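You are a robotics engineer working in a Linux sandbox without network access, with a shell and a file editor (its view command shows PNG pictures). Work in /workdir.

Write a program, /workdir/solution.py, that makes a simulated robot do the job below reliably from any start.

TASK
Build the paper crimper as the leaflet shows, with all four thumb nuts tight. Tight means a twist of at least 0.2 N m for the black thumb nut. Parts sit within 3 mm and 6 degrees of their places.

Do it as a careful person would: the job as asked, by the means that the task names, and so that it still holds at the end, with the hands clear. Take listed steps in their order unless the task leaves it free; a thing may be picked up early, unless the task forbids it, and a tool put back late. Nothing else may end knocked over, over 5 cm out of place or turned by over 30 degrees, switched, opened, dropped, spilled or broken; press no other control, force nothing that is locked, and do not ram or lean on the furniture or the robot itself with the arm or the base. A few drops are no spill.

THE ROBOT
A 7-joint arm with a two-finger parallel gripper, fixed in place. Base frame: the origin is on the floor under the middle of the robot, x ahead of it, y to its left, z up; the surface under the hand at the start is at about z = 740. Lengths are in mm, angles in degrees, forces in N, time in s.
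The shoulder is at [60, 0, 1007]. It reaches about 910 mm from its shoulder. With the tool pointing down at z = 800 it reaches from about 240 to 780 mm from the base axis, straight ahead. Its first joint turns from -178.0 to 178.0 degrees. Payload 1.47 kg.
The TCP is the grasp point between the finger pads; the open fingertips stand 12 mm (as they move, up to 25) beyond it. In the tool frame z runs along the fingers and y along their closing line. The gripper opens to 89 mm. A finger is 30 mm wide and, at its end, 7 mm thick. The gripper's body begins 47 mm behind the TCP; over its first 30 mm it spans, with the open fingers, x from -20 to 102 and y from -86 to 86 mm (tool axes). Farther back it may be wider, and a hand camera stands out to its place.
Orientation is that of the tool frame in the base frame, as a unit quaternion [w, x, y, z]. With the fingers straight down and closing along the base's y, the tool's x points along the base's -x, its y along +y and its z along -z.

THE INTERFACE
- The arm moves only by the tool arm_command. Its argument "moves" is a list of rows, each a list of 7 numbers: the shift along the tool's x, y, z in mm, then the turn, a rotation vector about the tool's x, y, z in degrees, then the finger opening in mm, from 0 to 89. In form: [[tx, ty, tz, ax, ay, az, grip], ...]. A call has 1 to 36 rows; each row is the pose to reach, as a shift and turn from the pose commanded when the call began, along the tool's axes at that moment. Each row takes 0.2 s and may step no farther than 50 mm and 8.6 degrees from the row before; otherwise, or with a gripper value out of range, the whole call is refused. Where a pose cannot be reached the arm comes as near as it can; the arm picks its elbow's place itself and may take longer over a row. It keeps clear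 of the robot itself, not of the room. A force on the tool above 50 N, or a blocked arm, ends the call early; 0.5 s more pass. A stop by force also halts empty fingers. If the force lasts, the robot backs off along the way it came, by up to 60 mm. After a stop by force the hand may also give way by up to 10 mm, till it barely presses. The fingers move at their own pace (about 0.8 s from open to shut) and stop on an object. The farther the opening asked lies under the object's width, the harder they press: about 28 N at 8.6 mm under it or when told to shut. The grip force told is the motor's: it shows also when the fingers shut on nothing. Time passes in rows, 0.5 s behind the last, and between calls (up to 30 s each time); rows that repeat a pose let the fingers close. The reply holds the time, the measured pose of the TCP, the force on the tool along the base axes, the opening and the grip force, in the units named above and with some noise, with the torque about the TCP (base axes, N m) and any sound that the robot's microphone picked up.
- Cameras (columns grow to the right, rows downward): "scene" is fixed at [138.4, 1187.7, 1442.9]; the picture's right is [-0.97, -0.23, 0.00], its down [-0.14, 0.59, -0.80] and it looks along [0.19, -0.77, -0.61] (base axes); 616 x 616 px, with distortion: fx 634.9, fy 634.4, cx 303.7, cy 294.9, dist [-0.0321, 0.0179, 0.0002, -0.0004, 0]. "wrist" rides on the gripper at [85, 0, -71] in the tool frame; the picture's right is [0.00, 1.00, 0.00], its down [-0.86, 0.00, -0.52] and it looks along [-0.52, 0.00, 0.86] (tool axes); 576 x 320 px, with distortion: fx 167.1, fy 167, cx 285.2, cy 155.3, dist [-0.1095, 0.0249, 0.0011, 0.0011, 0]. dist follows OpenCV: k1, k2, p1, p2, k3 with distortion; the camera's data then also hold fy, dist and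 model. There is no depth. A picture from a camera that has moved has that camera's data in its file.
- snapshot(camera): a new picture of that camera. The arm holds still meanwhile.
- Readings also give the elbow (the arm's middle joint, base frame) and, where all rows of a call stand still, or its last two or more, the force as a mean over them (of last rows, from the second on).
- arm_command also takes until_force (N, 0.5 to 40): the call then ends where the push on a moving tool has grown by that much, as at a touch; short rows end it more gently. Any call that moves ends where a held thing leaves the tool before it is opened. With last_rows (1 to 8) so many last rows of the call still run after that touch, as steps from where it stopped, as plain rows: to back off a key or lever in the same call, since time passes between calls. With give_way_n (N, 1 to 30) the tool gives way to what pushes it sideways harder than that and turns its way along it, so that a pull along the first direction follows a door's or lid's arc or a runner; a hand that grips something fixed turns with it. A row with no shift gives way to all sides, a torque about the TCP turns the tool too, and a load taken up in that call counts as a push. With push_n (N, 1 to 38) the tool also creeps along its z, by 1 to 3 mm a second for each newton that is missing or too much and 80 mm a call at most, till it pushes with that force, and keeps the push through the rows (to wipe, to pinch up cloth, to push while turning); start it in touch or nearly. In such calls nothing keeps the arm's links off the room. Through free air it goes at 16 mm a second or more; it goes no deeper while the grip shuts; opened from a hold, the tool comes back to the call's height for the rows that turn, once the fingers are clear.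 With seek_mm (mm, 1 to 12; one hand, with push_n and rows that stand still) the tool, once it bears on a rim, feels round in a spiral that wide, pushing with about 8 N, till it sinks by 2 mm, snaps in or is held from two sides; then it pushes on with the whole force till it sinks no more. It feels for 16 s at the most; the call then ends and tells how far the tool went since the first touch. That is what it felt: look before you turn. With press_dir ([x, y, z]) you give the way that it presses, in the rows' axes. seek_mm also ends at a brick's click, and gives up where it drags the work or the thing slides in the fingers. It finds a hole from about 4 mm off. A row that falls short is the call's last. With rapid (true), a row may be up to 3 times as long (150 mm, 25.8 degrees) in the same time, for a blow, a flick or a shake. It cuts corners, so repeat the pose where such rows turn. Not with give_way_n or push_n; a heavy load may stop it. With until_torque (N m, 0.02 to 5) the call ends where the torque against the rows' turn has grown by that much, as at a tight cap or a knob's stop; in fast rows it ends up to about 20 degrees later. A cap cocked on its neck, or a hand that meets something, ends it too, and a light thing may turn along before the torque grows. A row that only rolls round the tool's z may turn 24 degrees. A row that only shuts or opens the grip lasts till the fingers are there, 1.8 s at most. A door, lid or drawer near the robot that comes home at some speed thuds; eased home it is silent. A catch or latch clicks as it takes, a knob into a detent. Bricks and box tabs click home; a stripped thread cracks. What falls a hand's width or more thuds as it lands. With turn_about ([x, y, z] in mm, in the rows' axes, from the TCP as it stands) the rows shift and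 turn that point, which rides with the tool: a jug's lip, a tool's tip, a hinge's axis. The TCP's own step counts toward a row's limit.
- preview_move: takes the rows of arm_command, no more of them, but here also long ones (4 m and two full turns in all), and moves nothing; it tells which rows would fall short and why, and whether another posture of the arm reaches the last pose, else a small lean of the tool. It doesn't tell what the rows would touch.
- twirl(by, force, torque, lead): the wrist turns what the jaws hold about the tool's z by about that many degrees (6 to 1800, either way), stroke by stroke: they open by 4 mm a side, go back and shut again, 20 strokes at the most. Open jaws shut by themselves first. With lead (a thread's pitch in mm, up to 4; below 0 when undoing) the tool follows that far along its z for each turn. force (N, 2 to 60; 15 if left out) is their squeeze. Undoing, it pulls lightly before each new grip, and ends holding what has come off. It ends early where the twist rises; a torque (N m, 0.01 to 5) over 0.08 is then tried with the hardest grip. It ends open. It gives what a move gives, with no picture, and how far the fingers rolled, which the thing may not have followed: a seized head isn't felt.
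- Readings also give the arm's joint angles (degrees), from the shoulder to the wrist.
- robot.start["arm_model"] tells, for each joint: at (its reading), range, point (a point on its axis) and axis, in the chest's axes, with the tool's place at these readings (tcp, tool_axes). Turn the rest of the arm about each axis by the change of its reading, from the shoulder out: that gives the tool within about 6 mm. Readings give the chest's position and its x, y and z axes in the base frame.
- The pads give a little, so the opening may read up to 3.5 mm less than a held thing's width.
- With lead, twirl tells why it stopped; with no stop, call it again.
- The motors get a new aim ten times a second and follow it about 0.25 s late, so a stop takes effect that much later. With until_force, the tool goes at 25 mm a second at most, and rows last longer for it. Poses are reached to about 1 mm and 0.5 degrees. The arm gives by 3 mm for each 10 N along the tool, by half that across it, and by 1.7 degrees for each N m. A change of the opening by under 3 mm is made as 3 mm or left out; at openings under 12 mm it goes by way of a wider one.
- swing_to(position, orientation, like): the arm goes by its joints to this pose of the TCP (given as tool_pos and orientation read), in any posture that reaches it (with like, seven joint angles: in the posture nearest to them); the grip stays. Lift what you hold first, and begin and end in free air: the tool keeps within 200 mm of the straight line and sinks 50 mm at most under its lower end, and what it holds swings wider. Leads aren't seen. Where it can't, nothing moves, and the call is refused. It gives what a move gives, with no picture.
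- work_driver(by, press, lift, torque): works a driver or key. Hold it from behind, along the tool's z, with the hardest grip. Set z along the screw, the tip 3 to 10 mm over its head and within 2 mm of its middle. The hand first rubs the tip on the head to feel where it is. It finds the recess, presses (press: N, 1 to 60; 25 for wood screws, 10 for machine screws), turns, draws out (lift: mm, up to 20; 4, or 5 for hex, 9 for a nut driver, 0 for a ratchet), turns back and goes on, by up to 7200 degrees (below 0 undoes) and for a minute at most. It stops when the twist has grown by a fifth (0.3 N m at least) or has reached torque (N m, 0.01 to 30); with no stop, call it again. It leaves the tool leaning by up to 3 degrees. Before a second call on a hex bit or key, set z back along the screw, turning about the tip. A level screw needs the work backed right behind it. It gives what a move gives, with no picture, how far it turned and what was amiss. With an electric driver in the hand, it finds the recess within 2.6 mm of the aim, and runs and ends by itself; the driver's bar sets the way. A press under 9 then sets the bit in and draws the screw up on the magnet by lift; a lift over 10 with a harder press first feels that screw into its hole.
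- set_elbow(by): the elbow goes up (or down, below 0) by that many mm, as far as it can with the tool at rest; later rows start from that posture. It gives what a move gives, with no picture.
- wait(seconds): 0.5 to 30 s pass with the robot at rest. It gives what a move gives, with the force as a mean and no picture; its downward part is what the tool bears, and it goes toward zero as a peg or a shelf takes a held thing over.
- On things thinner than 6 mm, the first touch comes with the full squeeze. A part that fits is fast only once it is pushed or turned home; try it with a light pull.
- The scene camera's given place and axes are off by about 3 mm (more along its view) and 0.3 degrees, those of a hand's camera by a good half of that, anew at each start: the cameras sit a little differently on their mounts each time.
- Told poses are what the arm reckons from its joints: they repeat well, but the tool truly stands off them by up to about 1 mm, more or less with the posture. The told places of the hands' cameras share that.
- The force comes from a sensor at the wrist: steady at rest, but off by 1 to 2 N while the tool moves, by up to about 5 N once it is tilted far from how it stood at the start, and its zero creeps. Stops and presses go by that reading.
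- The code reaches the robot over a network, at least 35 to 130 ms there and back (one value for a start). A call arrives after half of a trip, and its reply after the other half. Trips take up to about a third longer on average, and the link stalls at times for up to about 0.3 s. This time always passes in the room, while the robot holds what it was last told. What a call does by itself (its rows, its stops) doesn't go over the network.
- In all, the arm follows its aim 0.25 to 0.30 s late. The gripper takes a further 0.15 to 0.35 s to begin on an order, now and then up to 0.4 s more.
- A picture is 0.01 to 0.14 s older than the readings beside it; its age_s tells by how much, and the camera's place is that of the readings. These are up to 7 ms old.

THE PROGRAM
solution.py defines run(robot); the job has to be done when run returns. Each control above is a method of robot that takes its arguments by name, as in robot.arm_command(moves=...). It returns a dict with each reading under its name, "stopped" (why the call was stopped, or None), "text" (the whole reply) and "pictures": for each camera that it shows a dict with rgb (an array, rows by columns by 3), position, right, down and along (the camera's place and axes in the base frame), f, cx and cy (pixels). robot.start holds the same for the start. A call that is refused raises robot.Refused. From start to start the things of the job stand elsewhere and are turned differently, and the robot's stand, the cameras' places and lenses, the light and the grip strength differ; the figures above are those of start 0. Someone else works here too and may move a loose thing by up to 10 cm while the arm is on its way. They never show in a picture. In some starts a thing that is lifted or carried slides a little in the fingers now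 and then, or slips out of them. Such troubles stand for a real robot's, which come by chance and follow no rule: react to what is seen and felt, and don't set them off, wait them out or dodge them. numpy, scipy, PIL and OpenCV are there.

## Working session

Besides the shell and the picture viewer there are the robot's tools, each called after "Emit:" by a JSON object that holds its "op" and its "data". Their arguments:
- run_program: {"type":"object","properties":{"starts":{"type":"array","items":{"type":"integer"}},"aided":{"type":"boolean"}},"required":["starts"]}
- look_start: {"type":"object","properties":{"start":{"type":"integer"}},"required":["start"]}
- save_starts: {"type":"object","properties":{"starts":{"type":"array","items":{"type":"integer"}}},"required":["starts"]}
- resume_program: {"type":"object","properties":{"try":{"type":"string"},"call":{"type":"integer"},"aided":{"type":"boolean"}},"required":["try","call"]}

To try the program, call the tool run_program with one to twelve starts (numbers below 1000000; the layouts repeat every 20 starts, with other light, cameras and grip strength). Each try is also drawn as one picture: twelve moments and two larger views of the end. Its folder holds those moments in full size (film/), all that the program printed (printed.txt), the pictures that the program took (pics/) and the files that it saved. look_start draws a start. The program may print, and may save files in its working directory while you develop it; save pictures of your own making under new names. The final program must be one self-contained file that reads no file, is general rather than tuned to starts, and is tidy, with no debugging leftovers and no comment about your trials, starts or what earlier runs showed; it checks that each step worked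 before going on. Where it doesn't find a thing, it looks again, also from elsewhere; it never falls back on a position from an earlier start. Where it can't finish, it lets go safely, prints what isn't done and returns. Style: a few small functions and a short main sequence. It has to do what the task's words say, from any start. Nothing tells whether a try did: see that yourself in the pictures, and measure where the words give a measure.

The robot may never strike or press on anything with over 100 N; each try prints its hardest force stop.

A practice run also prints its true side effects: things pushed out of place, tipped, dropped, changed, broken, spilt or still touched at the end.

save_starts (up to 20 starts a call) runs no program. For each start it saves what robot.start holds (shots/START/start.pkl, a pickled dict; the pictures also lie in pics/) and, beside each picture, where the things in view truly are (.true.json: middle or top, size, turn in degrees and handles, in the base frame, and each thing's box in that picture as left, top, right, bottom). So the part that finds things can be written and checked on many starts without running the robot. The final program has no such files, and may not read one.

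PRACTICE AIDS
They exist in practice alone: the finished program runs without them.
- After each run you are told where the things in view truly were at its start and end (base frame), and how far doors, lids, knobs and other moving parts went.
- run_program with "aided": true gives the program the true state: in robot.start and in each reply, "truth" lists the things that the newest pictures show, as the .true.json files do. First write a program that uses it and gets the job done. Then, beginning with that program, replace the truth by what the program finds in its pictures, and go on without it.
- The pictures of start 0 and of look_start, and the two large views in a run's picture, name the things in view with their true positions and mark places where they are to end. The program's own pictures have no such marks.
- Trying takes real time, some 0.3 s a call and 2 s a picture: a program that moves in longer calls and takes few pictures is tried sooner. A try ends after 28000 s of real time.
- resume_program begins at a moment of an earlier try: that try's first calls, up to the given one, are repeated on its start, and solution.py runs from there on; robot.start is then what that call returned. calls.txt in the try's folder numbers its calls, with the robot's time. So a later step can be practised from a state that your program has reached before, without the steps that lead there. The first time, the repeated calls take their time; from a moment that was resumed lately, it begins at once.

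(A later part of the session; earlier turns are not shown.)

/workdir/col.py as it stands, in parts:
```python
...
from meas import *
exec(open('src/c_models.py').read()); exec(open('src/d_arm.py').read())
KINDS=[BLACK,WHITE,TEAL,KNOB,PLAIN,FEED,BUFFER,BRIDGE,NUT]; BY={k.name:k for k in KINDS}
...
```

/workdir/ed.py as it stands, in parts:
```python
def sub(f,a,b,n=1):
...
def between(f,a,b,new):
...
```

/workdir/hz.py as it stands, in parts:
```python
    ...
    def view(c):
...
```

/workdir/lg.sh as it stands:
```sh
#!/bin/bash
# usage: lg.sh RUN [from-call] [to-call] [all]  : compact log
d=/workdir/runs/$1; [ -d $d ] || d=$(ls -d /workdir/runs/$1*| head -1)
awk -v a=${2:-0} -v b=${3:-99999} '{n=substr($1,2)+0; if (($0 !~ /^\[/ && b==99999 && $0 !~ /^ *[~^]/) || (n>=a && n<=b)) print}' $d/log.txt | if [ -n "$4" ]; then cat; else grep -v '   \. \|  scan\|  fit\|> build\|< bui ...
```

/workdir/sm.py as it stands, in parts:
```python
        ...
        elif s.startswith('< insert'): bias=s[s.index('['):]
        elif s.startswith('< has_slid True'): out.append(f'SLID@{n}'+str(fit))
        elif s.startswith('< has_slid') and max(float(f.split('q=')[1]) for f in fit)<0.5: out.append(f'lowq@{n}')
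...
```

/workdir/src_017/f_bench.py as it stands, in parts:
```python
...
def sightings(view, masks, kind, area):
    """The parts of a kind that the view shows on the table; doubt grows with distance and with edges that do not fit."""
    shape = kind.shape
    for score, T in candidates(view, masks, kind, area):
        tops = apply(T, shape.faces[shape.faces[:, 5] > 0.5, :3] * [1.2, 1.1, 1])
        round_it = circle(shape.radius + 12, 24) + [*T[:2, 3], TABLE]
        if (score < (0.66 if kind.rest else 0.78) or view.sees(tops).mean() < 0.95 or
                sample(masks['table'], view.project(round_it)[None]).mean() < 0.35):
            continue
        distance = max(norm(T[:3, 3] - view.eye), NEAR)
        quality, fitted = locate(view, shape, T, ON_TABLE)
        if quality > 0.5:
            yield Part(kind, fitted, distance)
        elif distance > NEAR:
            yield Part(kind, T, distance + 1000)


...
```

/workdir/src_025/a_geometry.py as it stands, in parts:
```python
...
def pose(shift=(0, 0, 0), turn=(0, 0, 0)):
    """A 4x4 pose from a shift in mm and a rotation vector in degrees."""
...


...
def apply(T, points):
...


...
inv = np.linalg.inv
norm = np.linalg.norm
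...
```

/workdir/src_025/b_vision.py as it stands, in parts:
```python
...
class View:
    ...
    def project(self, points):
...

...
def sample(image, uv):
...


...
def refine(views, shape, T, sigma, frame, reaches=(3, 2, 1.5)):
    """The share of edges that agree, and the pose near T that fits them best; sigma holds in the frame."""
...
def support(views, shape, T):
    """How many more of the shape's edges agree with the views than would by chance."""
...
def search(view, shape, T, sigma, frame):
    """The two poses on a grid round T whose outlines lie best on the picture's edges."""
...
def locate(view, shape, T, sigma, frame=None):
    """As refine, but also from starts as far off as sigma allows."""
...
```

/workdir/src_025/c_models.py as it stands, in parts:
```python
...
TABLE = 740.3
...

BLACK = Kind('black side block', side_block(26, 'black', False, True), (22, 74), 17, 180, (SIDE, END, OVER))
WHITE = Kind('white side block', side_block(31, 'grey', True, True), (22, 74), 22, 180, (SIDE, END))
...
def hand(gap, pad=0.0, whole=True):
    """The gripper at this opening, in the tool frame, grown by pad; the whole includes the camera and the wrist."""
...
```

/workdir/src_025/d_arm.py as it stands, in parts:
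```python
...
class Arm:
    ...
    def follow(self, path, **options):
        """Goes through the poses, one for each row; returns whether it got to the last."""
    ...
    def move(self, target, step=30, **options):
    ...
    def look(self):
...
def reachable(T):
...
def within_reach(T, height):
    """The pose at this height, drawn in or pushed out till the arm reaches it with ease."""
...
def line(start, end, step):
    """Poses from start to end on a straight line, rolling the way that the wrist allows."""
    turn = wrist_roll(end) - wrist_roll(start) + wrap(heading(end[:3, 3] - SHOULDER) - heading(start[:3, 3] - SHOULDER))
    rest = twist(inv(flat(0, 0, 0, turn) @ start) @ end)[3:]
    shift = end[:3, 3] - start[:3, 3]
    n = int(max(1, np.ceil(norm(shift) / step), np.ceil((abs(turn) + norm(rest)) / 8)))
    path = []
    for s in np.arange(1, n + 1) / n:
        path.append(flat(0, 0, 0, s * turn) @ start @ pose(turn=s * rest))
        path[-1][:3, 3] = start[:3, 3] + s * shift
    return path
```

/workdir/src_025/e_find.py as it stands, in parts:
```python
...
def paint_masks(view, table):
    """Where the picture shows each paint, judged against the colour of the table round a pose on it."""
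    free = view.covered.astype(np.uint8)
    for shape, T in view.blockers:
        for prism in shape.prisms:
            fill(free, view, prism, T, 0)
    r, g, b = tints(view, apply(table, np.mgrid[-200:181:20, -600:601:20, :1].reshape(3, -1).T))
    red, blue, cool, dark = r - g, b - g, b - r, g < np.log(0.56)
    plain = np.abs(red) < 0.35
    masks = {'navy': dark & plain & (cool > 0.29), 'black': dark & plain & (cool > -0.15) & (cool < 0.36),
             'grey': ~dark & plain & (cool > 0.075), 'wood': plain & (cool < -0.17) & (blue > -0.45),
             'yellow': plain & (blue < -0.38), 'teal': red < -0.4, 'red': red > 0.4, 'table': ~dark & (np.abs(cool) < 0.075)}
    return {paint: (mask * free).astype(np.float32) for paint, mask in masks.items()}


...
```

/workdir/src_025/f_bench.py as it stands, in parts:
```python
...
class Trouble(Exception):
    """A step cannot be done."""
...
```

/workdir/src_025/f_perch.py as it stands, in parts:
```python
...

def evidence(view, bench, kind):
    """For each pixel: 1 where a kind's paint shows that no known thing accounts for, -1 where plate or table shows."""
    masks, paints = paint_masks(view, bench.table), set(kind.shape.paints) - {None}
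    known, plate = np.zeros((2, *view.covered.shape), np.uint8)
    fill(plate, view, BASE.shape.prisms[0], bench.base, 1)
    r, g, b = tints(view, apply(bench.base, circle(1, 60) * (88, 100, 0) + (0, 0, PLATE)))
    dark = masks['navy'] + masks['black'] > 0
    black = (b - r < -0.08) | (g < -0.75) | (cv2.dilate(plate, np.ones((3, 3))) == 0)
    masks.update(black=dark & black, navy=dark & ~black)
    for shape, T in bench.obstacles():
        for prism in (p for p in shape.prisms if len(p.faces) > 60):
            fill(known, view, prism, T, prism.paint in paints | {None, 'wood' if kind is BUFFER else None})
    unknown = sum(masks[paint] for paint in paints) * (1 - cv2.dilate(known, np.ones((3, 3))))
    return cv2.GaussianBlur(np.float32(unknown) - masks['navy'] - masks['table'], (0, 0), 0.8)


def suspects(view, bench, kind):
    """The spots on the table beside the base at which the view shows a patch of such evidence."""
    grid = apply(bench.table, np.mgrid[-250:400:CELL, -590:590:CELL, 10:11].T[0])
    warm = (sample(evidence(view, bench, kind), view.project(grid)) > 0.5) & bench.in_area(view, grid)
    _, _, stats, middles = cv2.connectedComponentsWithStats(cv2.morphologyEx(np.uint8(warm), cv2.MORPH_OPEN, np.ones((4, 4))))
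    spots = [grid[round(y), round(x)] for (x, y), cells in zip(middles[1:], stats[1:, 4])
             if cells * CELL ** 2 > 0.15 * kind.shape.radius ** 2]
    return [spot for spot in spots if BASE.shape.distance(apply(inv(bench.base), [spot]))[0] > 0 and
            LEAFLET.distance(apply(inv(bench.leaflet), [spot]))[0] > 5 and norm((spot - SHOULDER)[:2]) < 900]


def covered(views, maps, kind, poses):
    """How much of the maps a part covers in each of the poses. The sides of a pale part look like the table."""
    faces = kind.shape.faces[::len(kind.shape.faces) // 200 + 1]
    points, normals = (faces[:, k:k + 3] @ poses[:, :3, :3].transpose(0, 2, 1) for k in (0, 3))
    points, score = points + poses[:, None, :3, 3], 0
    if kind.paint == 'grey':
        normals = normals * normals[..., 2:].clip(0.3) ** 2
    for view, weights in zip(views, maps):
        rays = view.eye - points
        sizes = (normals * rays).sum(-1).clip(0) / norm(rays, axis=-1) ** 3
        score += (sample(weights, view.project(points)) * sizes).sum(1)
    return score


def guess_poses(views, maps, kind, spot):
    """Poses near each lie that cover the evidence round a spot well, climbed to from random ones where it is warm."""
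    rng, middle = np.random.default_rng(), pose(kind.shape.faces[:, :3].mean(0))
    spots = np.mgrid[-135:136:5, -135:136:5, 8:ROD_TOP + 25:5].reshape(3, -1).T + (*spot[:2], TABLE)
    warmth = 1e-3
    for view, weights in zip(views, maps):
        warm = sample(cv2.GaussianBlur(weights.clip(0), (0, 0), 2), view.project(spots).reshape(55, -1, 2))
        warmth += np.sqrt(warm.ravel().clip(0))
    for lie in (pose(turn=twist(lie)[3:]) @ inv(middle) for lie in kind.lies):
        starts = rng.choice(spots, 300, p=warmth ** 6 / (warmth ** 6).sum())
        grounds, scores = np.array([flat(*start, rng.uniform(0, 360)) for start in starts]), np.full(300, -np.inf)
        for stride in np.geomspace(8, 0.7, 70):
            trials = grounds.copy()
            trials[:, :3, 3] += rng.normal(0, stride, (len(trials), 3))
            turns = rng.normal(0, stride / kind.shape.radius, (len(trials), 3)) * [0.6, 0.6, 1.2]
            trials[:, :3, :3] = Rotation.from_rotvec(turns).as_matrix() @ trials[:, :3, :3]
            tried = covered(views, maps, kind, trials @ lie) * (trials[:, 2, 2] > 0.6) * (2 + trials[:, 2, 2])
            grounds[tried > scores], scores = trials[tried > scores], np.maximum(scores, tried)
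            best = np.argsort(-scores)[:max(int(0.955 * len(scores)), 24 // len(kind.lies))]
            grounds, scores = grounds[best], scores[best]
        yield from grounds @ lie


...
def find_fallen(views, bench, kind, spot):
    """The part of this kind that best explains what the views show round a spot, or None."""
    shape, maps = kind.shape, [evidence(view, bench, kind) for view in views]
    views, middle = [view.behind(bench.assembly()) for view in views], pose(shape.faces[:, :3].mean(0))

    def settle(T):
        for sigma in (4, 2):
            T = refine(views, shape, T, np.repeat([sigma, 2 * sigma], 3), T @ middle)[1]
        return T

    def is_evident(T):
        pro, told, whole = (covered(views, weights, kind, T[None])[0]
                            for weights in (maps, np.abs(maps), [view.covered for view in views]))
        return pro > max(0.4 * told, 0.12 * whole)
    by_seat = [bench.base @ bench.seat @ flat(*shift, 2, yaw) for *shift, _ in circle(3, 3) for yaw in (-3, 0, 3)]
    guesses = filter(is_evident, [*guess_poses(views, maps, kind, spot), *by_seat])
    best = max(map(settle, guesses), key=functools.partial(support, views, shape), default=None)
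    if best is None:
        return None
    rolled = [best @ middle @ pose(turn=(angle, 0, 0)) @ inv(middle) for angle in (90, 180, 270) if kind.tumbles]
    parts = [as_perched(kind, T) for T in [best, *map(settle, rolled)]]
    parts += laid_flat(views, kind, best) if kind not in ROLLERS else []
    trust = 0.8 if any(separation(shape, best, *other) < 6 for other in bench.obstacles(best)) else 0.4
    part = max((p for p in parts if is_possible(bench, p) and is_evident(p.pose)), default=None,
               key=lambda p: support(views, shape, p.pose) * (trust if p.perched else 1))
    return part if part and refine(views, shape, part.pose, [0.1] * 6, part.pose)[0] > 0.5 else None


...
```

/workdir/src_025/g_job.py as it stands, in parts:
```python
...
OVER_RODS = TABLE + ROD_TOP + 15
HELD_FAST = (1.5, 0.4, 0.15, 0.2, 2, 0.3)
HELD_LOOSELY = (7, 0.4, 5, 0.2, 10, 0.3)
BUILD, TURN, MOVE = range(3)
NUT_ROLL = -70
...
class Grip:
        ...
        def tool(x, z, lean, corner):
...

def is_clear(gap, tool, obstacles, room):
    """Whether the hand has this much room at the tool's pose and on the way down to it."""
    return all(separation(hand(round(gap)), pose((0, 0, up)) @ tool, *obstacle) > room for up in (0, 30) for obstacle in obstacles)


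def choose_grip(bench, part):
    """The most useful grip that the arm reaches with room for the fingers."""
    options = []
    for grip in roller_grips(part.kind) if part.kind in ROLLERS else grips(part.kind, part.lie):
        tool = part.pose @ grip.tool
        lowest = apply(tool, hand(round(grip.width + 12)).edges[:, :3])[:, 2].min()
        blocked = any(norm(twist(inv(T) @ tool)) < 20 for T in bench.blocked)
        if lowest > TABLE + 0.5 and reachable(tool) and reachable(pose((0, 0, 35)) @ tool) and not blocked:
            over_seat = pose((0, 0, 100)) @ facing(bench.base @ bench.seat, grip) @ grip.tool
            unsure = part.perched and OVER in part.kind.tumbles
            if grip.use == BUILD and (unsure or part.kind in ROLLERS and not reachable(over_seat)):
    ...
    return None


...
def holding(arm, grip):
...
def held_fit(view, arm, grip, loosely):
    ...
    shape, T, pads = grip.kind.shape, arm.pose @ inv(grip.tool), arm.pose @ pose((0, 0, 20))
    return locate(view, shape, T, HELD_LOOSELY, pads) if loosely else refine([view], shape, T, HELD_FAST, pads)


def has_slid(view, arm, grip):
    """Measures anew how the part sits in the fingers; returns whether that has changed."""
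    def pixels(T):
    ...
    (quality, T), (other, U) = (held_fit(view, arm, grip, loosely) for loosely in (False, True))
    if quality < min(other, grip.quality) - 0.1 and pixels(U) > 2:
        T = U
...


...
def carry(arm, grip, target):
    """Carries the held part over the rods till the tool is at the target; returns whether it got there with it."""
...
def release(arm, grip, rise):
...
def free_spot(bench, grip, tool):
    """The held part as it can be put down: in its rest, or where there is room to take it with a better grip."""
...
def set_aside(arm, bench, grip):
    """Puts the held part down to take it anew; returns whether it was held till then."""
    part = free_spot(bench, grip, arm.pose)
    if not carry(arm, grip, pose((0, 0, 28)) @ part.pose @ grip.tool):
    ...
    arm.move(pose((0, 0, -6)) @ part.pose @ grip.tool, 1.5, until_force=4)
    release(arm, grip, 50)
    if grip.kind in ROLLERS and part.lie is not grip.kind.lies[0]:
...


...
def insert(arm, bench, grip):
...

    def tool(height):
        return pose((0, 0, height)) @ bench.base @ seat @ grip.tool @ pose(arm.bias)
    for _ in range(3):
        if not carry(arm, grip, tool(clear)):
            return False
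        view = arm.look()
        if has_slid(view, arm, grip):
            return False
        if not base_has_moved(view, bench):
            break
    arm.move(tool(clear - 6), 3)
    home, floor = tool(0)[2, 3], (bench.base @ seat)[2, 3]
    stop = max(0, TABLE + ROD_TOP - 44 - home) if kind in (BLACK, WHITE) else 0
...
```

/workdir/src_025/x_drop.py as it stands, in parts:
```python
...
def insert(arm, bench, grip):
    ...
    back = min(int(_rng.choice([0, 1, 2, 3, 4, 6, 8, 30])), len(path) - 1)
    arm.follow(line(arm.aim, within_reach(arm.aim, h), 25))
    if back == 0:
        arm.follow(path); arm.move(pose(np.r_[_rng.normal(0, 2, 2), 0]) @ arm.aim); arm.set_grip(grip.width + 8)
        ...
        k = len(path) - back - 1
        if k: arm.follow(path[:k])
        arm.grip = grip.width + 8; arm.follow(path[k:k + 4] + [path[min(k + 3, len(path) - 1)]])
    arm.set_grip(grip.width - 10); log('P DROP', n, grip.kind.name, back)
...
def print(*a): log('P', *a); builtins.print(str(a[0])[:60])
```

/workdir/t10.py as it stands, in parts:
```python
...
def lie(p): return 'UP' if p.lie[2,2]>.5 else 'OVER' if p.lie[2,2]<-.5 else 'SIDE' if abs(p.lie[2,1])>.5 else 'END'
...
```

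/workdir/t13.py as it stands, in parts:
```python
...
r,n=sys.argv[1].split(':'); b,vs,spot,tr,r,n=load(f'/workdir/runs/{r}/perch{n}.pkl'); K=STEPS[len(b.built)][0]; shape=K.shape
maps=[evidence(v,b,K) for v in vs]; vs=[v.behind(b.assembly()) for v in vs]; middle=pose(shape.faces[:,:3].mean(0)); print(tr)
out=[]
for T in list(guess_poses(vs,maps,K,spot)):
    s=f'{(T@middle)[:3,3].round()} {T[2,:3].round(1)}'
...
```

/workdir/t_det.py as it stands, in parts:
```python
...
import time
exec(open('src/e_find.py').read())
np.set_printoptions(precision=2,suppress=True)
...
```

```bash
cd /workdir && cat ed.py && (time OMP_NUM_THREADS=1 python3 t10.py 025 > /tmp/t10_025_a.txt) 2>&1 | grep real; wc -l /tmp/t10_025_a.txt; grep -c "q=" /tmp/t10_025_a.txt
```

```text
def sub(f,a,b,n=1):
    f='src/'+f; s=open(f).read(); assert a in s,(f,a); assert n==0 or s.count(a)==n,(f,a,s.count(a)); open(f,'w').write(s.replace(a,b))
def between(f,a,b,new):
    f='src/'+f; s=open(f).read(); i=s.index(a); j=s.index(b,i+1) if b else len(s); open(f,'w').write(s[:i]+new+s[j:])
Still running in the background as job /tmp/bash_jobs.1000/3e8a16f78e05 (pid 8566).
```

```bash
cd /workdir; cat /tmp/bash_jobs.1000/3e8a16f78e05/rc /tmp/bash_jobs.1000/3e8a16f78e05/stdout 2>/dev/null | tail -5; wc -l /tmp/t10_025_a.txt; ls runs/025*/perch*.pkl | wc -l
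```

```text
def between(f,a,b,new):
    f='src/'+f; s=open(f).read(); i=s.index(a); j=s.index(b,i+1) if b else len(s); open(f,'w').write(s[:i]+new+s[j:])
real	12m46.565s
178 /tmp/t10_025_a.txt
100
178 /tmp/t10_025_a.txt
178
```

```bash
cd /workdir && grep -v "q=" /tmp/t10_025_a.txt | grep -v "true \[\]" | cut -c1-120
```

```text
67@93 s1 black  7s  true [([364.0, 495.0, 765.0], 90)]
73@276 s5 plain  5s  true [([579.0, 400.0, 755.0], 49)]
74@399 s8 feed b 12s  true [([605.0, 538.0, 773.0], 90)]
74@413 s8 feed b 16s  true [([605.0, 538.0, 773.0], 90)]
74@479 s9 feed b 14s  true [([605.0, 538.0, 773.0], 90)]
74@493 s9 feed b 13s  true [([605.0, 538.0, 773.0], 90)]
74@535 s9 feed b 12s  true [([605.0, 538.0, 773.0], 90)]
74@549 s9 feed b 12s  true [([605.0, 538.0, 773.0], 90)]
74@591 s9 feed b 13s  true [([605.0, 538.0, 773.0], 90)]
74@605 s9 feed b 16s  true [([605.0, 538.0, 773.0], 90)]
74@647 s9 feed b 15s  true [([605.0, 538.0, 773.0], 90)]
74@661 s9 feed b 12s  true [([605.0, 538.0, 773.0], 90)]
74@703 s9 feed b 12s  true [([605.0, 538.0, 773.0], 90)]
74@717 s9 feed b 12s  true [([605.0, 538.0, 773.0], 90)]
78@257 s3 white  7s  true [([569.0, 46.0, 789.0], 36)]
78@345 s4 white  8s  true [([569.0, 46.0, 789.0], 36)]
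78@415 s4 white  8s  true [([569.0, 46.0, 789.0], 36)]
78@488 s4 white  8s  true [([569.0, 46.0, 789.0], 36)]
78@572 s4 white  8s  true [([569.0, 46.0, 789.0], 36)]
78@646 s4 white  8s  true [([569.0, 46.0, 789.0], 36)]
```

```bash
cd /workdir && python3 - <<'EOF'
from ed import *
sub('f_perch.py','''def evidence(view, bench, kind):
    """For each pixel: 1 where a kind's paint shows that no known thing accounts for, -1 where plate or table shows."""''',
'''def evidence(view, bench, kind, doubtful=0.0):
    """For each pixel: 1 where a kind's paint shows (doubtful if a known thing may account for it), -1 on plate or table."""''')
sub('f_perch.py','''(1 - cv2.dilate(known, np.ones((3, 3))))''','''np.where(cv2.dilate(known, np.ones((3, 3))), doubtful, 1)''')
sub('f_perch.py','''warm = sample(cv2.GaussianBlur(weights.clip(0), (0, 0), 2), view.project(spots).reshape(55, -1, 2))''',
'''warm = sample(cv2.GaussianBlur(np.float32(weights > 0.5), (0, 0), 2), view.project(spots).reshape(55, -1, 2))''')
sub('f_perch.py','''    shape, maps = kind.shape, [evidence(view, bench, kind) for view in views]
''','''    shape = kind.shape
    maps, hints = ([evidence(view, bench, kind, doubtful) for view in views] for doubtful in (0, 0.4))
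''')
sub('f_perch.py','''*guess_poses(views, maps, kind, spot)''','''*guess_poses(views, hints, kind, spot)''')
EOF
SEL='74/perch(399|413|479|493)|78/perch(257|345|415|488)|67/perch93|73/perch276' OMP_NUM_THREADS=1 python3 t10.py 025 | cut -c1-170
```

```text
67@93 s1 black  8s  true [([364.0, 495.0, 765.0], 90)]
73@276 s5 plain  7s  true [([579.0, 400.0, 755.0], 49)]
74@399 s8 feed b 13s  true [([605.0, 538.0, 773.0], 90)]
74@413 s8 feed b 14s [602.0, 536.0, 775.0] SIDE^ tilt90 q=0.50 cov=0.60 grip=(2, np.float64(31.026060429977015)) true [([605.0, 538.0, 773.0], 90)]
74@479 s9 feed b 12s  true [([605.0, 538.0, 773.0], 90)]
74@493 s9 feed b 13s  true [([605.0, 538.0, 773.0], 90)]
78@257 s3 white  7s  true [([569.0, 46.0, 789.0], 36)]
78@345 s4 white  8s  true [([569.0, 46.0, 789.0], 36)]
78@415 s4 white  8s  true [([569.0, 46.0, 789.0], 36)]
78@488 s4 white  8s  true [([569.0, 46.0, 789.0], 36)]
```

```bash
cd /workdir && sed -i 's/for T in list(guess_poses(vs,maps,K,spot)):/for T in list(guess_poses(vs,[evidence(v,b,K,.4) for v in vs0],K,spot)):/; s/^maps=\[evidence/vs0=vs; maps=[evidence/' t13.py && (OMP_NUM_THREADS=1 python3 t13.py 025_start74:493 8 > /tmp/a & OMP_NUM_THREADS=1 python3 t13.py 025_start78:257 24 > /tmp/b; wait; cat /tmp/a /tmp/b)
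```

```text
[([605.0, 538.0, 773.0], 90)]
[606. 533. 771.] [-0.   0.9  0.5] ev 0.83 0.53 -> [609. 535. 770.] [-0.   0.9  0.5] 0.29 -53
[602. 535. 774.] [-0. -0.  1.] ev 0.97 0.57 -> [603. 534. 774.] [ 0.  -0.1  1. ] 0.32 -58
[604. 535. 772.] [0.1 0.8 0.6] ev 0.92 0.53 -> [605. 537. 773.] [0.1 0.8 0.6] 0.30 -70
[603. 536. 773.] [ 0.1 -0.1  1. ] ev 0.98 0.57 -> [603. 534. 774.] [ 0.  -0.1  1. ] 0.32 -74
[603. 534. 777.] [0.1 0.9 0.5] ev 0.92 0.53 -> [603. 536. 779.] [0.1 0.9 0.5] 0.28 -78
[601. 535. 779.] [-0.9 -0.   0.5] ev 0.91 0.59 -> [600. 534. 777.] [-0.8 -0.1  0.5] 0.30 -82
[600. 532. 770.] [-0.9 -0.1  0.5] ev 0.95 0.64 -> [601. 532. 767.] [-0.9 -0.   0.4] 0.28 -89
[604. 535. 772.] [ 0.1 -0.1  1. ] ev 0.98 0.58 -> [605. 536. 772.] [ 0.1 -0.   1. ] 0.28 -98
[([569.0, 46.0, 789.0], 36)]
[566.  46. 782.] [ 0.1  1.  -0.1] ev 0.95 0.62 -> [566.  47. 781.] [ 0.1  1.  -0.1] 0.45 20
[561.  47. 782.] [-0.1  1.  -0. ] ev 0.95 0.60 -> [559.  47. 782.] [-0.2  1.   0. ] 0.44 16
[560.  45. 784.] [-0.1  1.   0.1] ev 0.95 0.58 -> [559.  46. 781.] [-0.1  1.   0.1] 0.44 13
[561.  46. 783.] [-0.1  1.   0.1] ev 0.95 0.59 -> [559.  46. 781.] [-0.2  1.   0.1] 0.42 6
[571.  48. 767.] [-1.  -0.1 -0. ] ev 0.98 0.93 -> [568.  47. 770.] [-1. -0. -0.] 0.41 -2
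[563.  47. 782.] [0. 1. 0.] ev 0.93 0.59 -> [564.  47. 782.] [-0.   1.   0.1] 0.39 -6
[571.  45. 770.] [-1. -0. -0.] ev 0.98 0.92 -> [570.  45. 772.] [-1.  0. -0.] 0.38 -7
[561.  47. 784.] [-0.  1. -0.] ev 0.94 0.58 -> [561.  45. 786.] [ 0.  1. -0.] 0.37 -16
[561.  47. 785.] [-0.1  1.  -0. ] ev 0.93 0.58 -> [562.  47. 785.] [-0.   1.   0.1] 0.36 -19
[570.  48. 770.] [-1. -0. -0.] ev 0.98 0.92 -> [571.  49. 768.] [-1.  0. -0.] 0.32 -20
[570.  51. 768.] [-1. -0.  0.] ev 0.97 0.92 -> [570.  49. 764.] [-1.  -0.   0.1] 0.33 -21
[560.  45. 783.] [-0.  1.  0.] ev 0.94 0.57 -> [560.  45. 784.] [-0.   1.   0.1] 0.35 -21
[577.  51. 767.] [-1.  -0.   0.1] ev 0.97 0.93 -> [576.  52. 767.] [-1.   0.   0.1] 0.31 -25
[569.  49. 772.] [-1. -0.  0.] ev 0.98 0.91 -> [571.  50. 771.] [-1.  -0.   0.1] 0.30 -28
[564.  48. 779.] [ 0.1 -0.   1. ] ev 1.00 0.68 -> [564.  48. 777.] [ 0.1 -0.   1. ] 0.35 -38
[561.  46. 783.] [0. 0. 1.] ev 1.00 0.64 -> [560.  47. 783.] [ 0. -0.  1.] 0.35 -40
[559.  47. 785.] [0.1 0.  1. ] ev 1.00 0.64 -> [560.  47. 784.] [ 0.1 -0.   1. ] 0.36 -41
[561.  46. 781.] [0. 0. 1.] ev 1.00 0.64 -> [561.  47. 783.] [ 0. -0.  1.] 0.36 -41
[572.  50. 770.] [-1.  0.  0.] ev 0.98 0.92 -> [571.  50. 766.] [-1.   0.1 -0.1] 0.30 -42
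[569.  48. 771.] [-1. -0.  0.] ev 0.98 0.91 -> [566.  49. 772.] [-1.   0.1 -0. ] 0.23 -48
[561.  47. 782.] [-0.  -0.1  1. ] ev 1.00 0.64 -> [561.  47. 782.] [-0.  0.  1.] 0.34 -57
[561.  47. 782.] [0. 0. 1.] ev 1.00 0.65 -> [561.  47. 782.] [ 0. -0.  1.] 0.33 -57
[561.  48. 784.] [-0.1 -0.   1. ] ev 1.00 0.65 -> [560.  47. 783.] [-0.  0.  1.] 0.33 -58
[561.  48. 782.] [ 0.1 -0.   1. ] ev 1.00 0.65 -> [561.  47. 782.] [ 0. -0.  1.] 0.34 -60
```

```bash
cd /workdir && python3 - <<'EOF'
from ed import *
between('f_perch.py','''    unknown = sum(masks''','''def suspects''','''    painted = sum(masks[paint] for paint in paints)
    sure = painted * (1 - cv2.dilate(known, np.ones((3, 3)))) - masks['navy'] - masks['table']
    return cv2.GaussianBlur(np.float32(np.where(sure, sure, doubtful * (2 * painted - masks['free']))), (0, 0), 0.8)


''')
sub('e_find.py',''''red': red > 0.4, 'table': ~dark & (np.abs(cool) < 0.075)}''',''''red': red > 0.4, 'table': ~dark & (np.abs(cool) < 0.075), 'free': 1}''')
sub('f_perch.py','''normals[..., 2:].clip(0.3) ** 2''','''(1.3 * normals[..., 2:]).clip(0.3, 1) ** 2''')
EOF
(OMP_NUM_THREADS=1 python3 t13.py 025_start74:493 5 > /tmp/a & OMP_NUM_THREADS=1 python3 t13.py 025_start78:257 5 > /tmp/b; wait; cat /tmp/a /tmp/b)
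SEL='74/perch(399|413|479|493)|78/perch(257|345|415|488)|67/perch93|73/perch276' OMP_NUM_THREADS=1 python3 t10.py 025 | cut -c1-170
```

```text
[([605.0, 538.0, 773.0], 90)]
[603. 536. 779.] [0.1 0.9 0.4] ev 0.92 0.53 -> [602. 537. 780.] [0.1 0.9 0.5] 0.38 -15
[603. 535. 771.] [-0.  0.  1.] ev 0.98 0.59 -> [603. 533. 771.] [0.  0.1 1. ] 0.33 -49
[605. 533. 774.] [-0.1  0.9  0.4] ev 0.88 0.52 -> [605. 533. 775.] [-0.1  0.9  0.5] 0.30 -51
[603. 536. 773.] [-0.1  0.1  1. ] ev 0.98 0.57 -> [603. 534. 775.] [-0.   0.1  1. ] 0.34 -56
[603. 535. 776.] [0.2 0.8 0.6] ev 0.91 0.52 -> [604. 537. 777.] [0.1 0.8 0.6] 0.31 -58
[([569.0, 46.0, 789.0], 36)]
[568.  46. 779.] [-0.2 -0.1  1. ] ev 0.98 0.77 -> [568.  47. 783.] [-0.3  0.   0.9] 0.45 42
[568.  47. 781.] [-0.4 -0.1  0.9] ev 1.00 0.80 -> [568.  47. 783.] [-0.3  0.   0.9] 0.45 41
[561.  44. 786.] [ 0.1  1.  -0.1] ev 0.94 0.58 -> [562.  44. 787.] [ 0.1  1.  -0.1] 0.43 12
[566.  43. 794.] [-0.6  0.1 -0.8] ev 0.98 0.69 -> [564.  44. 794.] [-0.6 -0.  -0.8] 0.41 11
[562.  47. 785.] [0.1 1.  0.1] ev 0.95 0.59 -> [562.  45. 787.] [0.1 1.  0. ] 0.40 -0
67@93 s1 black  10s  true [([364.0, 495.0, 765.0], 90)]
73@276 s5 plain  6s  true [([579.0, 400.0, 755.0], 49)]
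74@399 s8 feed b 12s  true [([605.0, 538.0, 773.0], 90)]
74@413 s8 feed b 14s  true [([605.0, 538.0, 773.0], 90)]
74@479 s9 feed b 12s  true [([605.0, 538.0, 773.0], 90)]
74@493 s9 feed b 15s [604.0, 536.0, 774.0] SIDE^ tilt90 q=0.50 cov=0.59 grip=(2, np.float64(31.026060429977015)) true [([605.0, 538.0, 773.0], 90)]
78@257 s3 white  8s  true [([569.0, 46.0, 789.0], 36)]
78@345 s4 white  8s  true [([569.0, 46.0, 789.0], 36)]
78@415 s4 white  8s  true [([569.0, 46.0, 789.0], 36)]
78@488 s4 white  17s [570.0, 46.0, 789.0] END^ tilt144 q=0.87 cov=0.78 grip=None true [([569.0, 46.0, 789.0], 36)]
```

```bash
cd /workdir && python3 - <<'EOF'
from ed import *
between('f_perch.py','''    def settle(T):''','''    def is_evident''','''    def settle(T):
        for sigma in (4, 2):
            T = refine(views, shape, T, np.repeat([sigma, 2 * sigma], 3), T @ middle)[1]
        return T

''')
between('f_perch.py','''    guesses = filter(is_evident''','''    rolled =''','''    guesses = filter(is_evident, [*guess_poses(views, hints, kind, spot), *by_seat])
    ranked = [(support(views, shape, T), T) for T in map(settle, guesses)]
    if not ranked:
        return None
    for _ in range(60):
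        ranked.sort(key=first, reverse=True)
        if refine(views, shape, ranked[0][1], [0.1] * 6, ranked[0][1], [1.5])[0] > 0.6:
            break
        shaken = ranked[min(RNG.geometric(0.4), len(ranked)) - 1][1] @ middle @ pose(RNG.normal(0, 2.5, 3), RNG.normal(0, 12, 3))
        ranked += [(support(views, shape, T), T) for T in map(settle, filter(is_evident, [shaken @ inv(middle)]))]
    best = max(ranked, key=first)[1]
''')
sub('f_perch.py','''rng, middle = np.random.default_rng(), pose(''','''middle = pose(''')
sub('f_perch.py','''rng.''','''RNG.''',0)
sub('f_perch.py','''def evidence(''','''RNG = np.random.default_rng()


def evidence(''')
sub('f_perch.py','''(trust if p.perched else 1))''','''(trust if p.perched else 1) * (p.pose[2, :3] @ p.lie[2, :3]) ** 0.5)''')
EOF
time SEL='74/perch(399|413|479|493|535|549)|78/perch(257|345|415|488|572|646)|67/perch93|73/perch276' OMP_NUM_THREADS=1 python3 t10.py 025 | cut -c1-170
```

```text
67@93 s1 black  15s  true [([364.0, 495.0, 765.0], 90)]
73@276 s5 plain  17s [578.0, 402.0, 758.0] UP^ tilt2 q=0.57 cov=0.71 grip=(0, 10) true [([579.0, 400.0, 755.0], 49)]
74@399 s8 feed b 21s [604.0, 538.0, 773.0] SIDE^ tilt89 q=0.69 cov=0.55 grip=(2, np.float64(41.50000000000001)) true [([605.0, 538.0, 773.0], 90)]
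74@413 s8 feed b 25s [604.0, 538.0, 773.0] SIDE^ tilt90 q=0.77 cov=0.59 grip=(2, np.float64(41.50000000000001)) true [([605.0, 538.0, 773.0], 90)]
74@479 s9 feed b 29s  true [([605.0, 538.0, 773.0], 90)]
74@493 s9 feed b 31s  true [([605.0, 538.0, 773.0], 90)]
74@535 s9 feed b 28s  true [([605.0, 538.0, 773.0], 90)]
74@549 s9 feed b 13s [605.0, 538.0, 773.0] SIDE^ tilt90 q=0.74 cov=0.57 grip=(2, np.float64(41.50000000000001)) true [([605.0, 538.0, 773.0], 90)]
78@257 s3 white  8s [570.0, 46.0, 789.0] UP^ tilt36 q=0.89 cov=0.79 grip=(0, 0) true [([569.0, 46.0, 789.0], 36)]
78@345 s4 white  11s [570.0, 46.0, 789.0] UP^ tilt36 q=0.91 cov=0.79 grip=(0, 0) true [([569.0, 46.0, 789.0], 36)]
78@415 s4 white  12s [570.0, 46.0, 789.0] UP^ tilt36 q=0.90 cov=0.79 grip=(0, 0) true [([569.0, 46.0, 789.0], 36)]
78@488 s4 white  12s [570.0, 46.0, 789.0] UP^ tilt36 q=0.86 cov=0.79 grip=(0, 0) true [([569.0, 46.0, 789.0], 36)]
78@572 s4 white  20s  true [([569.0, 46.0, 789.0], 36)]
78@646 s4 white  9s [570.0, 46.0, 789.0] UP^ tilt37 q=0.88 cov=0.78 grip=(0, 0) true [([569.0, 46.0, 789.0], 36)]
real	2m7.747s
user	4m8.976s
sys	0m2.323s
```

```bash
cd /workdir && (OMP_NUM_THREADS=1 nohup python3 t10.py 025 > /tmp/t10_025_b.txt 2>&1 &) ; sleep 5; grep -h "< has_slid True" -B2 runs/02[2-5]*/log.txt | grep -A2 " ref " | grep -v "^--" | awk '{ $1="";$2=""; print}' | paste - - - | sed 's/  */ /g; s/side block//g; s/([^)]*)//g; s/< has_slid True//' | cut -c1-150 | head -70
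```

```text
 fit white  ref  [ 1.1 0. 0.1 -0. 1.5 -0. ] q=0.44	 fit white  loc  [ 0.7 0. 2.2 -0. -1.5 -0. ] q=0.90	 
 fit knob roller ref  [-0. -0.3 -0. -0. 0. 0.2] q=0.47	 fit knob roller loc  [ 0.2 0. -3.4 0. -2.6 0. ] q=0.57	 
 fit knob roller ref  [-0. -0.2 -0. 0. 0.2 0.1] q=0.42	 fit knob roller loc  [-1.8 0. -3.3 -0. -2.4 0. ] q=0.56	 
 fit knob roller ref  [ 0. 0.2 0. 0. 0.3 -0.1] q=0.43	 fit knob roller loc  [ 1.9 0.1 2.7 -0. 2.1 -0.1] q=0.55	 
 fit black  ref  [ 0.3 0.3 0. 0. 0.2 -0. ] q=0.28	 fit black  loc  [-0.4 0. 3.8 0. -3.9 -0. ] q=0.78	 
 fit black  ref  [-0.1 0.2 0. 0. 0.5 -0.1] q=0.33	 fit black  loc  [-0.3 0.1 3.5 0. -1.9 -0. ] q=0.84	 
 fit crimper bridge ref  [ 0.1 0.1 0. 0. -2.1 -0.1] q=0.56	 fit crimper bridge loc  [-0. 0. 3.8 0. -0. -0. ] q=0.76	 
 fit feed block ref  [-0.9 -0. 0. 0. -0.8 0. ] q=0.33	 fit feed block loc  [-0.3 -0.1 4.3 -0. -0.6 0. ] q=0.74	 
 fit feed block ref  [-0. 0.1 -0. 0. 0.3 -0.1] q=0.29	 fit feed block loc  [0.3 0.1 6.9 0. 0.7 0. ] q=0.75	 
 fit plain roller ref  [ 0.5 0.2 0. -0. 0. -0.3] q=0.42	 fit plain roller loc  [ 3. 0.3 -9.6 0. 2.5 0. ] q=0.66	 
 fit feed block ref  [-0.8 0. 0. 0. -0.1 -0. ] q=0.43	 fit feed block loc  [-0.8 0. 11.4 0. 1. -0. ] q=0.66	 
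 fit feed block ref  [-0.1 0.1 -0. 0. -0.6 0. ] q=0.14	 fit feed block loc  [-19.6 -0. 14.8 -0. 8.8 0.1] q=0.55	 
 fit teal  ref  [-0.1 0. -0. 0. -2.7 0. ] q=0.36	 fit teal  loc  [-0.4 0. 4.4 -0. -0.2 -0. ] q=0.87	 
 fit feed block ref  [ 0.4 0.1 0. 0. 0.5 -0. ] q=0.23	 fit feed block loc  [ 0.7 0.1 5.2 0. -0.5 0.1] q=0.77	 
 fit black  ref  [ 1.1 0. 0. 0. -2. -0.1] q=0.41	 fit black  loc  [-0.2 -0. 3.4 -0. -0.6 0.1] q=0.94	 
 fit feed block ref  [0.1 0. 0. 0. 0.3 0. ] q=0.25	 fit feed block loc  [ 0.2 -0. 6.4 0. -0.5 0.1] q=0.76	 
 fit feed block ref  [-0.5 -0. -0. 0. -0.5 -0. ] q=0.20	 fit feed block loc  [-0.4 0. 7.3 0. -0.4 0. ] q=0.74	 
 fit crimper bridge ref  [ 0.1 0.2 0. 0. -2.4 -0.1] q=0.54	 fit crimper bridge loc  [ 0. 0.1 3.6 -0. 0.1 0.1] q=0.70	 
 fit knob roller ref  [-0.4 -0. -0. -0. 0.1 0.1] q=0.37	 fit knob roller loc  [-1.4 -0.1 0.9 0. 1.9 0.1] q=0.50	 
 fit plain roller ref  [-0.9 -0.1 0. -0. -2.6 0.1] q=0.60	 fit plain roller loc  [-4.8 0. 9.3 0. 3. -0. ] q=0.76	 
 fit white  ref  [ 0.2 0. 0. 0.1 0. -0.2] q=0.79	 fit white  loc  [ 1. -0.1 1.5 0.1 17.9 -0.3] q=0.96	 
 fit yellow buffer ref  [ 0.1 0.3 -0. 0. 0.2 0. ] q=0.44	 fit yellow buffer loc  [-18.7 -0. -4.9 -0. 12.1 0. ] q=0.55	 
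 fit yellow buffer ref  [ 0.8 0. 0. -0. 0.6 -0. ] q=0.40	 fit yellow buffer loc  [-15.9 -0. -11.9 -0. 15.6 0. ] q=0.67	 
 fit yellow buffer ref  [ 0.1 -0. 0. -0. 0.1 0. ] q=0.06	 fit yellow buffer loc  [-0.6 0. 12.4 -0. 22.5 -0. ] q=0.67	 
```

```bash
cd /workdir && python3 - <<'EOF'
from ed import *
sub('g_job.py','''HELD_FAST = (1.5, 0.4, 0.15, 0.2, 2, 0.3)
HELD_LOOSELY = (7, 0.4, 5, 0.2, 10, 0.3)
''','')
between('g_job.py','''    return locate(view, shape, T, HELD_LOOSELY''','''def has_slid''','''    if loosely:
        return locate(view, shape, T, (min(7, shape.radius / 5), 0.4, 5, 0.2, 10, 0.3), pads)
    return refine([view], shape, T, (1.5, 0.4, 0.15, 0.2, 2, 0.3), pads)


''')
sub('g_job.py','''    if quality < min(other, grip.quality) - 0.1 and pixels(U) > 2:''','''    if quality < min(other, grip.quality) - 0.1 and other > 0.6 and pixels(U) > 2:''')
sub('g_job.py','''def is_clear(gap''','''def over_table(gap, tool):
    """How high the hand's lowest point is over the table."""
    return apply(tool, hand(round(gap)).edges[:, :3])[:, 2].min() - TABLE


def is_clear(gap''')
sub('g_job.py','''        lowest = apply(tool, hand(round(grip.width + 12)).edges[:, :3])[:, 2].min()
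''','')
sub('g_job.py','''        if lowest > TABLE + 0.5 and reachable(tool) and reachable(pose((0, 0, 35)) @ tool) and not blocked:''',
'''        if over_table(grip.width + 12, tool) > 0.5 and reachable(tool) and reachable(pose((0, 0, 35)) @ tool) and not blocked:''')
between('g_job.py','''    part = free_spot(bench, grip, arm.pose)''','''    release(arm, grip, 50)''','''    def tool(height):
        T = part.pose @ grip.tool
        return pose((0, 0, height - min(over_table(grip.width, T), 0))) @ T
    part = free_spot(bench, grip, arm.pose)
    if not carry(arm, grip, tool(28)):
        if holding(arm, grip):
            raise Trouble(f'the way with the {grip.kind.name} is blocked')
        return False
    has_slid(arm.look(), arm, grip)
    if arm.move(tool(15), 4, until_force=6):
        arm.move(tool(-6), 1.5, until_force=4)
''')
sub('d_arm.py','''np.ceil((abs(turn) + norm(rest)) / 8)))''','''np.ceil(abs(turn) / 8 + norm(rest) / min(8, step / 2))))''')
# x_drop: no stale path
sub('x_drop.py','''    arm.follow(line(arm.aim, within_reach(arm.aim, h), 25))
''','''    if not arm.follow(line(arm.aim, within_reach(arm.aim, h), 25)): return False
''')
sub('x_drop.py','''        if k: arm.follow(path[:k])
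''','''        if k and not arm.follow(path[:k]): return False
''')
EOF
grep -n "arm.move\|arm.shift\|arm.follow\|self.move\|self.follow" src/[a-g]_*.py | cut -c1-170
```

```text
src/d_arm.py:40:        return self.follow(line(self.aim, target, step), **options)
src/d_arm.py:43:        return self.move(pose(by) @ self.aim, step, **options)
src/d_arm.py:52:            self.follow(path)
src/d_arm.py:57:                return self.move(target, 20)
src/d_arm.py:72:        self.follow([self.aim] * 2)
src/f_bench.py:230:    arm.shift((0, 0, 30), 10)
src/f_bench.py:231:    arm.move(within_reach(arm.aim, max(HIGH, arm.aim[2, 3])), 20)
src/g_job.py:130:    arm.move(pose((0, 0, 30)) @ part.pose @ grip.tool, 12, **{'until_force': 6} if part.perched else {})
src/g_job.py:134:        if arm.move(pose((0, 0, 24)) @ tool, 4) and arm.move(tool, 4, until_force=6):
src/g_job.py:141:                arm.shift((0, 0, 35), 8)
src/g_job.py:188:    arm.shift((0, 0, rise), 12)
src/g_job.py:221:    if arm.move(tool(15), 4, until_force=6):
src/g_job.py:222:        arm.move(tool(-6), 1.5, until_force=4)
src/g_job.py:237:        arm.follow([pose((0, 0, z - arm.aim[2, 3])) @ arm.aim for z in levels if z < arm.aim[2, 3]], until_force=4)
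src/g_job.py:247:        arm.follow([above, above @ pose(offsets.pop(0))])
src/g_job.py:267:    arm.move(tool(clear - 6), 3)
src/g_job.py:276:        arm.shift((0, 0, home + clear - arm.aim[2, 3]), 4, until_force=20)
src/g_job.py:290:        arm.move(arm.aim @ pose((-35, 0, -15)), 12)
src/g_job.py:310:        arm.move(start)
src/g_job.py:319:        if not (arm.travel(pose((0, 0, 25)) @ tool, 0) and arm.move(tool, 4, until_force=6)):
src/g_job.py:362:        arm.shift((0, 0, TABLE + 15 - arm.aim[2, 3]), 4, until_force=4)
src/g_job.py:364:    arm.shift((0, 0, max(TABLE + 240 - arm.aim[2, 3], 0)), 15)
```

```bash
cd /workdir && python3 - <<'EOF'
from ed import *
sub('g_job.py','''    if arm.move(tool(15), 4, until_force=6):
        arm.move(tool(-6), 1.5, until_force=4)
''','''    arm.move(tool(15), 4, until_force=6)
    arm.move(tool(-6), 1.5, until_force=4)
''')
EOF
grep -H "passed its limit" runs/0[12]*/log.txt | sed 's/stops so far.*stopped/stopped/' | cut -c1-260; n=$(grep "passed its limit" runs/023_start68/log.txt | head -1 | sed 's/^\[\([0-9]*\).*/\1/'); W=240 ./lg.sh 023_start68 $((n-6)) $((n+3)) all
```

```text
runs/023_start68/log.txt:[808 1315s]   . arm_c 5 [479.9, 473.4, 807.2] F [0.7, 0.8, -0.4] M-0.01 g 53.2 0.1 j [38, 42, 13, 84, -11, 55, 25] stopped in row 5: the force on the tool passed its limit at 50 N (the readings are from after the stop); the commanded p
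runs/025_start75/log.txt:[746 1278s]   . arm_c 5 [264.7, 445.3, 768.1] F [-0.8, -0.2, 4.5] M0.06 g 16.5 19.7 j [67, 63, 2, 58, -7, 107, -5] stopped in row 5: the force on the tool passed its limit at 97 N (the readings are from after the stop); the commanded p
[802 1308s] . arm_c 7 [480.0, 473.7, 815.0] F [0.7, 0.8, 0.1] M0.00 g 64.4 0.1 j [38, 42, 14, 84, -11, 56, 25] 
[803 1308s] fit feed block loc (480.1,473.7,740.3 y29.9 t0.0) [-0.1 -0.2 -0. -0. -0. -0.1] q=0.80
[803 1308s] fit feed block ref (480.4,473.8,740.4 y30.0 t1.2) [ 0.2 -0.1 0.1 -0.2 -1.2 0. ] q=0.82
[803 1308s] fit feed block ref (480.4,473.8,740.4 y30.0 t1.2) [ 0. -0. -0. -0. -0. -0.] q=0.83
[804 1310s] . arm_c 2 [480.0, 474.0, 808.5] F [0.9, 0.6, 0.0] M0.00 g 64.4 0.2 j [38, 42, 13, 84, -11, 55, 25] 
[805 1312s] . arm_c 6 [480.0, 473.8, 784.3] F [0.7, 0.7, 0.0] M0.00 g 64.4 0.1 j [39, 45, 13, 84, -11, 52, 25] 
[806 1313s] . arm_c 2 [480.0, 473.8, 784.4] F [0.7, 0.8, 0.1] M0.00 g 52.0 24.9 j [39, 45, 13, 84, -11, 52, 25] 
[807 1313s] fit feed block ref (480.0,473.5,740.6 y29.9 t0.3) [ 0.1 0.3 -0. -0. -0.2 -0. ] q=0.79
[808 1315s] . arm_c 5 [479.9, 473.4, 807.2] F [0.7, 0.8, -0.4] M-0.01 g 53.2 0.1 j [38, 42, 13, 84, -11, 55, 25] stops so far: 1, the hardest at 50 N stopped in row 5: the force on the tool passed its limit at 50 N (the readings are from af
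[808 1315s] < pick feed block(-0.2,0.3,44.1 y-0.0 t0.2) w52 l0 BUILD 
[808 1315s] > insert feed block(-0.2,0.3,44.1 y-0.0 t0.2) w52 l0 BUILD
[808 1315s] < insert False [-0.8 0.2]
[808 1315s] > look_round 
[809 1316s] . arm_c 3 [480.1, 474.1, 837.1] F [0.9, 0.6, -0.1] M-0.01 g 41.6 0.0 j [38, 40, 14, 82, -10, 59, 24] stops so far: 1, the hardest at 50 N
[810 1318s] . arm_c 6 [480.2, 473.5, 940.7] F [0.7, 0.9, -0.2] M-0.01 g 41.6 0.0 j [38, 35, 15, 74, -9, 72, 23] stops so far: 1, the hardest at 50 N
[811 1320s] . arm_c 2 [480.2, 473.7, 939.5] F [0.6, 0.7, 0.1] M-0.01 g 88.8 0.0 j [38, 35, 15, 74, -9, 72, 23] stops so far: 1, the hardest at 50 N
```

```bash
cd /workdir && sleep 570; wc -l /tmp/t10_025_b.txt
```

```text
92 /tmp/t10_025_b.txt
```

```bash
cd /workdir && cat src/[a-g]_*.py | awk 'length>120' | wc -l; cat src/[a-g]_*.py | wc -l; python3 -m pyflakes --version 2>&1 | head -1; sleep 540; wc -l /tmp/t10_025_b.txt
```

```text
22
1393
python3.13: No module named pyflakes
178 /tmp/t10_025_b.txt
```

```bash
cd /workdir && python3 - <<'EOF'
import re, numpy as np
def rd(f):
    d={}
    for l in open(f):
        k=l.split()[0]; m=re.search(r's \[([-\d., ]+)\]',l); t=re.findall(r'\(\[([-\d., ]+)\]',l)
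        p=np.array(eval(m[1])) if m else None; tr=[np.array(eval(x)) for x in t]
        d[k]=('none' if p is None and not tr else 'MISS' if p is None else 'ok' if tr and min(np.linalg.norm(p-x) for x in tr)<8 else 'FALSE' if tr else 'notruth', l.strip())
    return d
a,b=rd('/tmp/t10_025_a.txt'),rd('/tmp/t10_025_b.txt')
from collections import Counter
print(Counter(v[0] for v in a.values()),Counter(v[0] for v in b.values()))
for k in a:
    if b[k][0] in('FALSE','MISS') or (a[k][0]!=b[k][0] and b[k][0]!='ok'): print(a[k][0],b[k][0],b[k][1][:170])
EOF
```

```text
Counter({'ok': 86, 'none': 58, 'MISS': 20, 'notruth': 14}) Counter({'ok': 98, 'none': 50, 'notruth': 22, 'MISS': 8})
none notruth 67@762 s13 yellow 5s [229.0, 592.0, 747.0] UP tilt0 q=0.82 cov=0.53 grip=(0, 0) true []
none notruth 67@845 s15 black  18s [457.0, 469.0, 810.0] SIDE^ tilt99 q=0.58 cov=0.17 grip=None true []
none notruth 67@880 s15 black  14s [146.0, 379.0, 905.0] SIDE^ tilt128 q=0.53 cov=0.97 grip=(1, 55) true []
none notruth 67@894 s15 black  21s [460.0, 482.0, 799.0] SIDE^ tilt113 q=0.54 cov=0.33 grip=None true []
none notruth 67@922 s15 black  14s [161.0, 460.0, 919.0] OVER^ tilt140 q=0.51 cov=0.57 grip=(1, 55) true []
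none notruth 71@243 s1 black  11s [448.0, 213.0, 965.0] OVER^ tilt161 q=0.58 cov=0.26 grip=(1, 55) true []
none notruth 71@325 s1 black  9s [281.0, 148.0, 867.0] SIDE^ tilt102 q=0.51 cov=0.34 grip=(1, 55) true []
none notruth 71@98 s0 black  9s [458.0, 61.0, 952.0] UP^ tilt9 q=0.71 cov=0.14 grip=(2, 0) true []
MISS MISS 73@276 s5 plain  19s  true [([579.0, 400.0, 755.0], 49)]
MISS MISS 74@399 s8 feed b 33s  true [([605.0, 538.0, 773.0], 90)]
MISS MISS 74@479 s9 feed b 32s  true [([605.0, 538.0, 773.0], 90)]
MISS MISS 74@535 s9 feed b 35s  true [([605.0, 538.0, 773.0], 90)]
MISS MISS 74@591 s9 feed b 32s  true [([605.0, 538.0, 773.0], 90)]
MISS MISS 74@661 s9 feed b 33s  true [([605.0, 538.0, 773.0], 90)]
MISS MISS 74@703 s9 feed b 36s  true [([605.0, 538.0, 773.0], 90)]
MISS MISS 78@488 s4 white  20s  true [([569.0, 46.0, 789.0], 36)]
```

```bash
cd /workdir && grep "q=" /tmp/t10_025_b.txt | sed 's/grip=.*true/true/' | awk '{q=0; for(i=1;i<=NF;i++) if ($i ~ /^q=/) q=substr($i,3); if (q<0.7) print}' | cut -c1-130
```

```text
67@110 s1 black  7s [364.0, 495.0, 766.0] SIDE^ tilt89 q=0.68 cov=0.87 true []
67@230 s2 knob r 7s [539.0, 315.0, 758.0] UP^ tilt2 q=0.68 cov=0.74 true []
67@845 s15 black  18s [457.0, 469.0, 810.0] SIDE^ tilt99 q=0.58 cov=0.17 true []
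67@880 s15 black  14s [146.0, 379.0, 905.0] SIDE^ tilt128 q=0.53 cov=0.97 true []
67@894 s15 black  21s [460.0, 482.0, 799.0] SIDE^ tilt113 q=0.54 cov=0.33 true []
67@922 s15 black  14s [161.0, 460.0, 919.0] OVER^ tilt140 q=0.51 cov=0.57 true []
67@93 s1 black  16s [365.0, 495.0, 766.0] SIDE^ tilt88 q=0.52 cov=0.73 true [([364.0, 495.0, 765.0], 90)]
71@243 s1 black  11s [448.0, 213.0, 965.0] OVER^ tilt161 q=0.58 cov=0.26 true []
71@325 s1 black  9s [281.0, 148.0, 867.0] SIDE^ tilt102 q=0.51 cov=0.34 true []
73@291 s5 plain  7s [579.0, 402.0, 757.0] UP^ tilt2 q=0.64 cov=0.86 true [([579.0, 400.0, 755.0], 49)]
74@151 s2 knob r 7s [304.0, 461.0, 758.0] UP^ tilt2 q=0.63 cov=0.92 true [([304.0, 457.0, 757.0], 9)]
75@114 s2 knob r 9s [491.0, 330.0, 780.0] UP^ tilt1 q=0.69 cov=0.94 true [([488.0, 333.0, 780.0], 9)]
75@159 s3 white  9s [575.0, 135.0, 756.0] UP tilt0 q=0.67 cov=0.90 true [([576.0, 135.0, 755.0], 180)]
75@311 s5 plain  8s [480.0, 340.0, 813.0] UP^ tilt2 q=0.65 cov=0.17 true [([480.0, 341.0, 811.0], 27)]
75@444 s8 feed b 14s [162.0, 552.0, 767.0] SIDE tilt90 q=0.65 cov=0.98 true [([162.0, 553.0, 766.0], 90)]
75@479 s8 feed b 15s [144.0, 535.0, 763.0] UP tilt0 q=0.68 cov=0.98 true [([144.0, 535.0, 762.0], 0)]
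75@602 s10 yellow 16s [143.0, 462.0, 747.0] UP tilt0 q=0.68 cov=0.78 true [([144.0, 462.0, 747.0], 0)]
75@861 s14 crimpe 18s [466.0, 363.0, 841.0] UP^ tilt7 q=0.68 cov=0.65 true [([467.0, 363.0, 840.0], 7)]
77@184 s1 black  7s [451.0, 261.0, 764.0] SIDE^ tilt93 q=0.63 cov=0.90 true [([450.0, 261.0, 765.0], 90)]
77@213 s1 black  7s [451.0, 261.0, 765.0] SIDE^ tilt92 q=0.61 cov=0.92 true [([451.0, 260.0, 765.0], 90)]
77@243 s1 black  7s [448.0, 262.0, 764.0] SIDE^ tilt92 q=0.62 cov=0.86 true [([448.0, 261.0, 765.0], 90)]
77@270 s1 black  7s [449.0, 262.0, 764.0] SIDE^ tilt93 q=0.61 cov=0.88 true [([448.0, 261.0, 765.0], 90)]
77@301 s1 black  7s [448.0, 262.0, 764.0] SIDE^ tilt91 q=0.60 cov=0.88 true [([448.0, 261.0, 765.0], 90)]
77@595 s5 plain  15s [358.0, 394.0, 755.0] UP^ tilt0 q=0.55 cov=0.82 true [([358.0, 393.0, 755.0], 83)]
```

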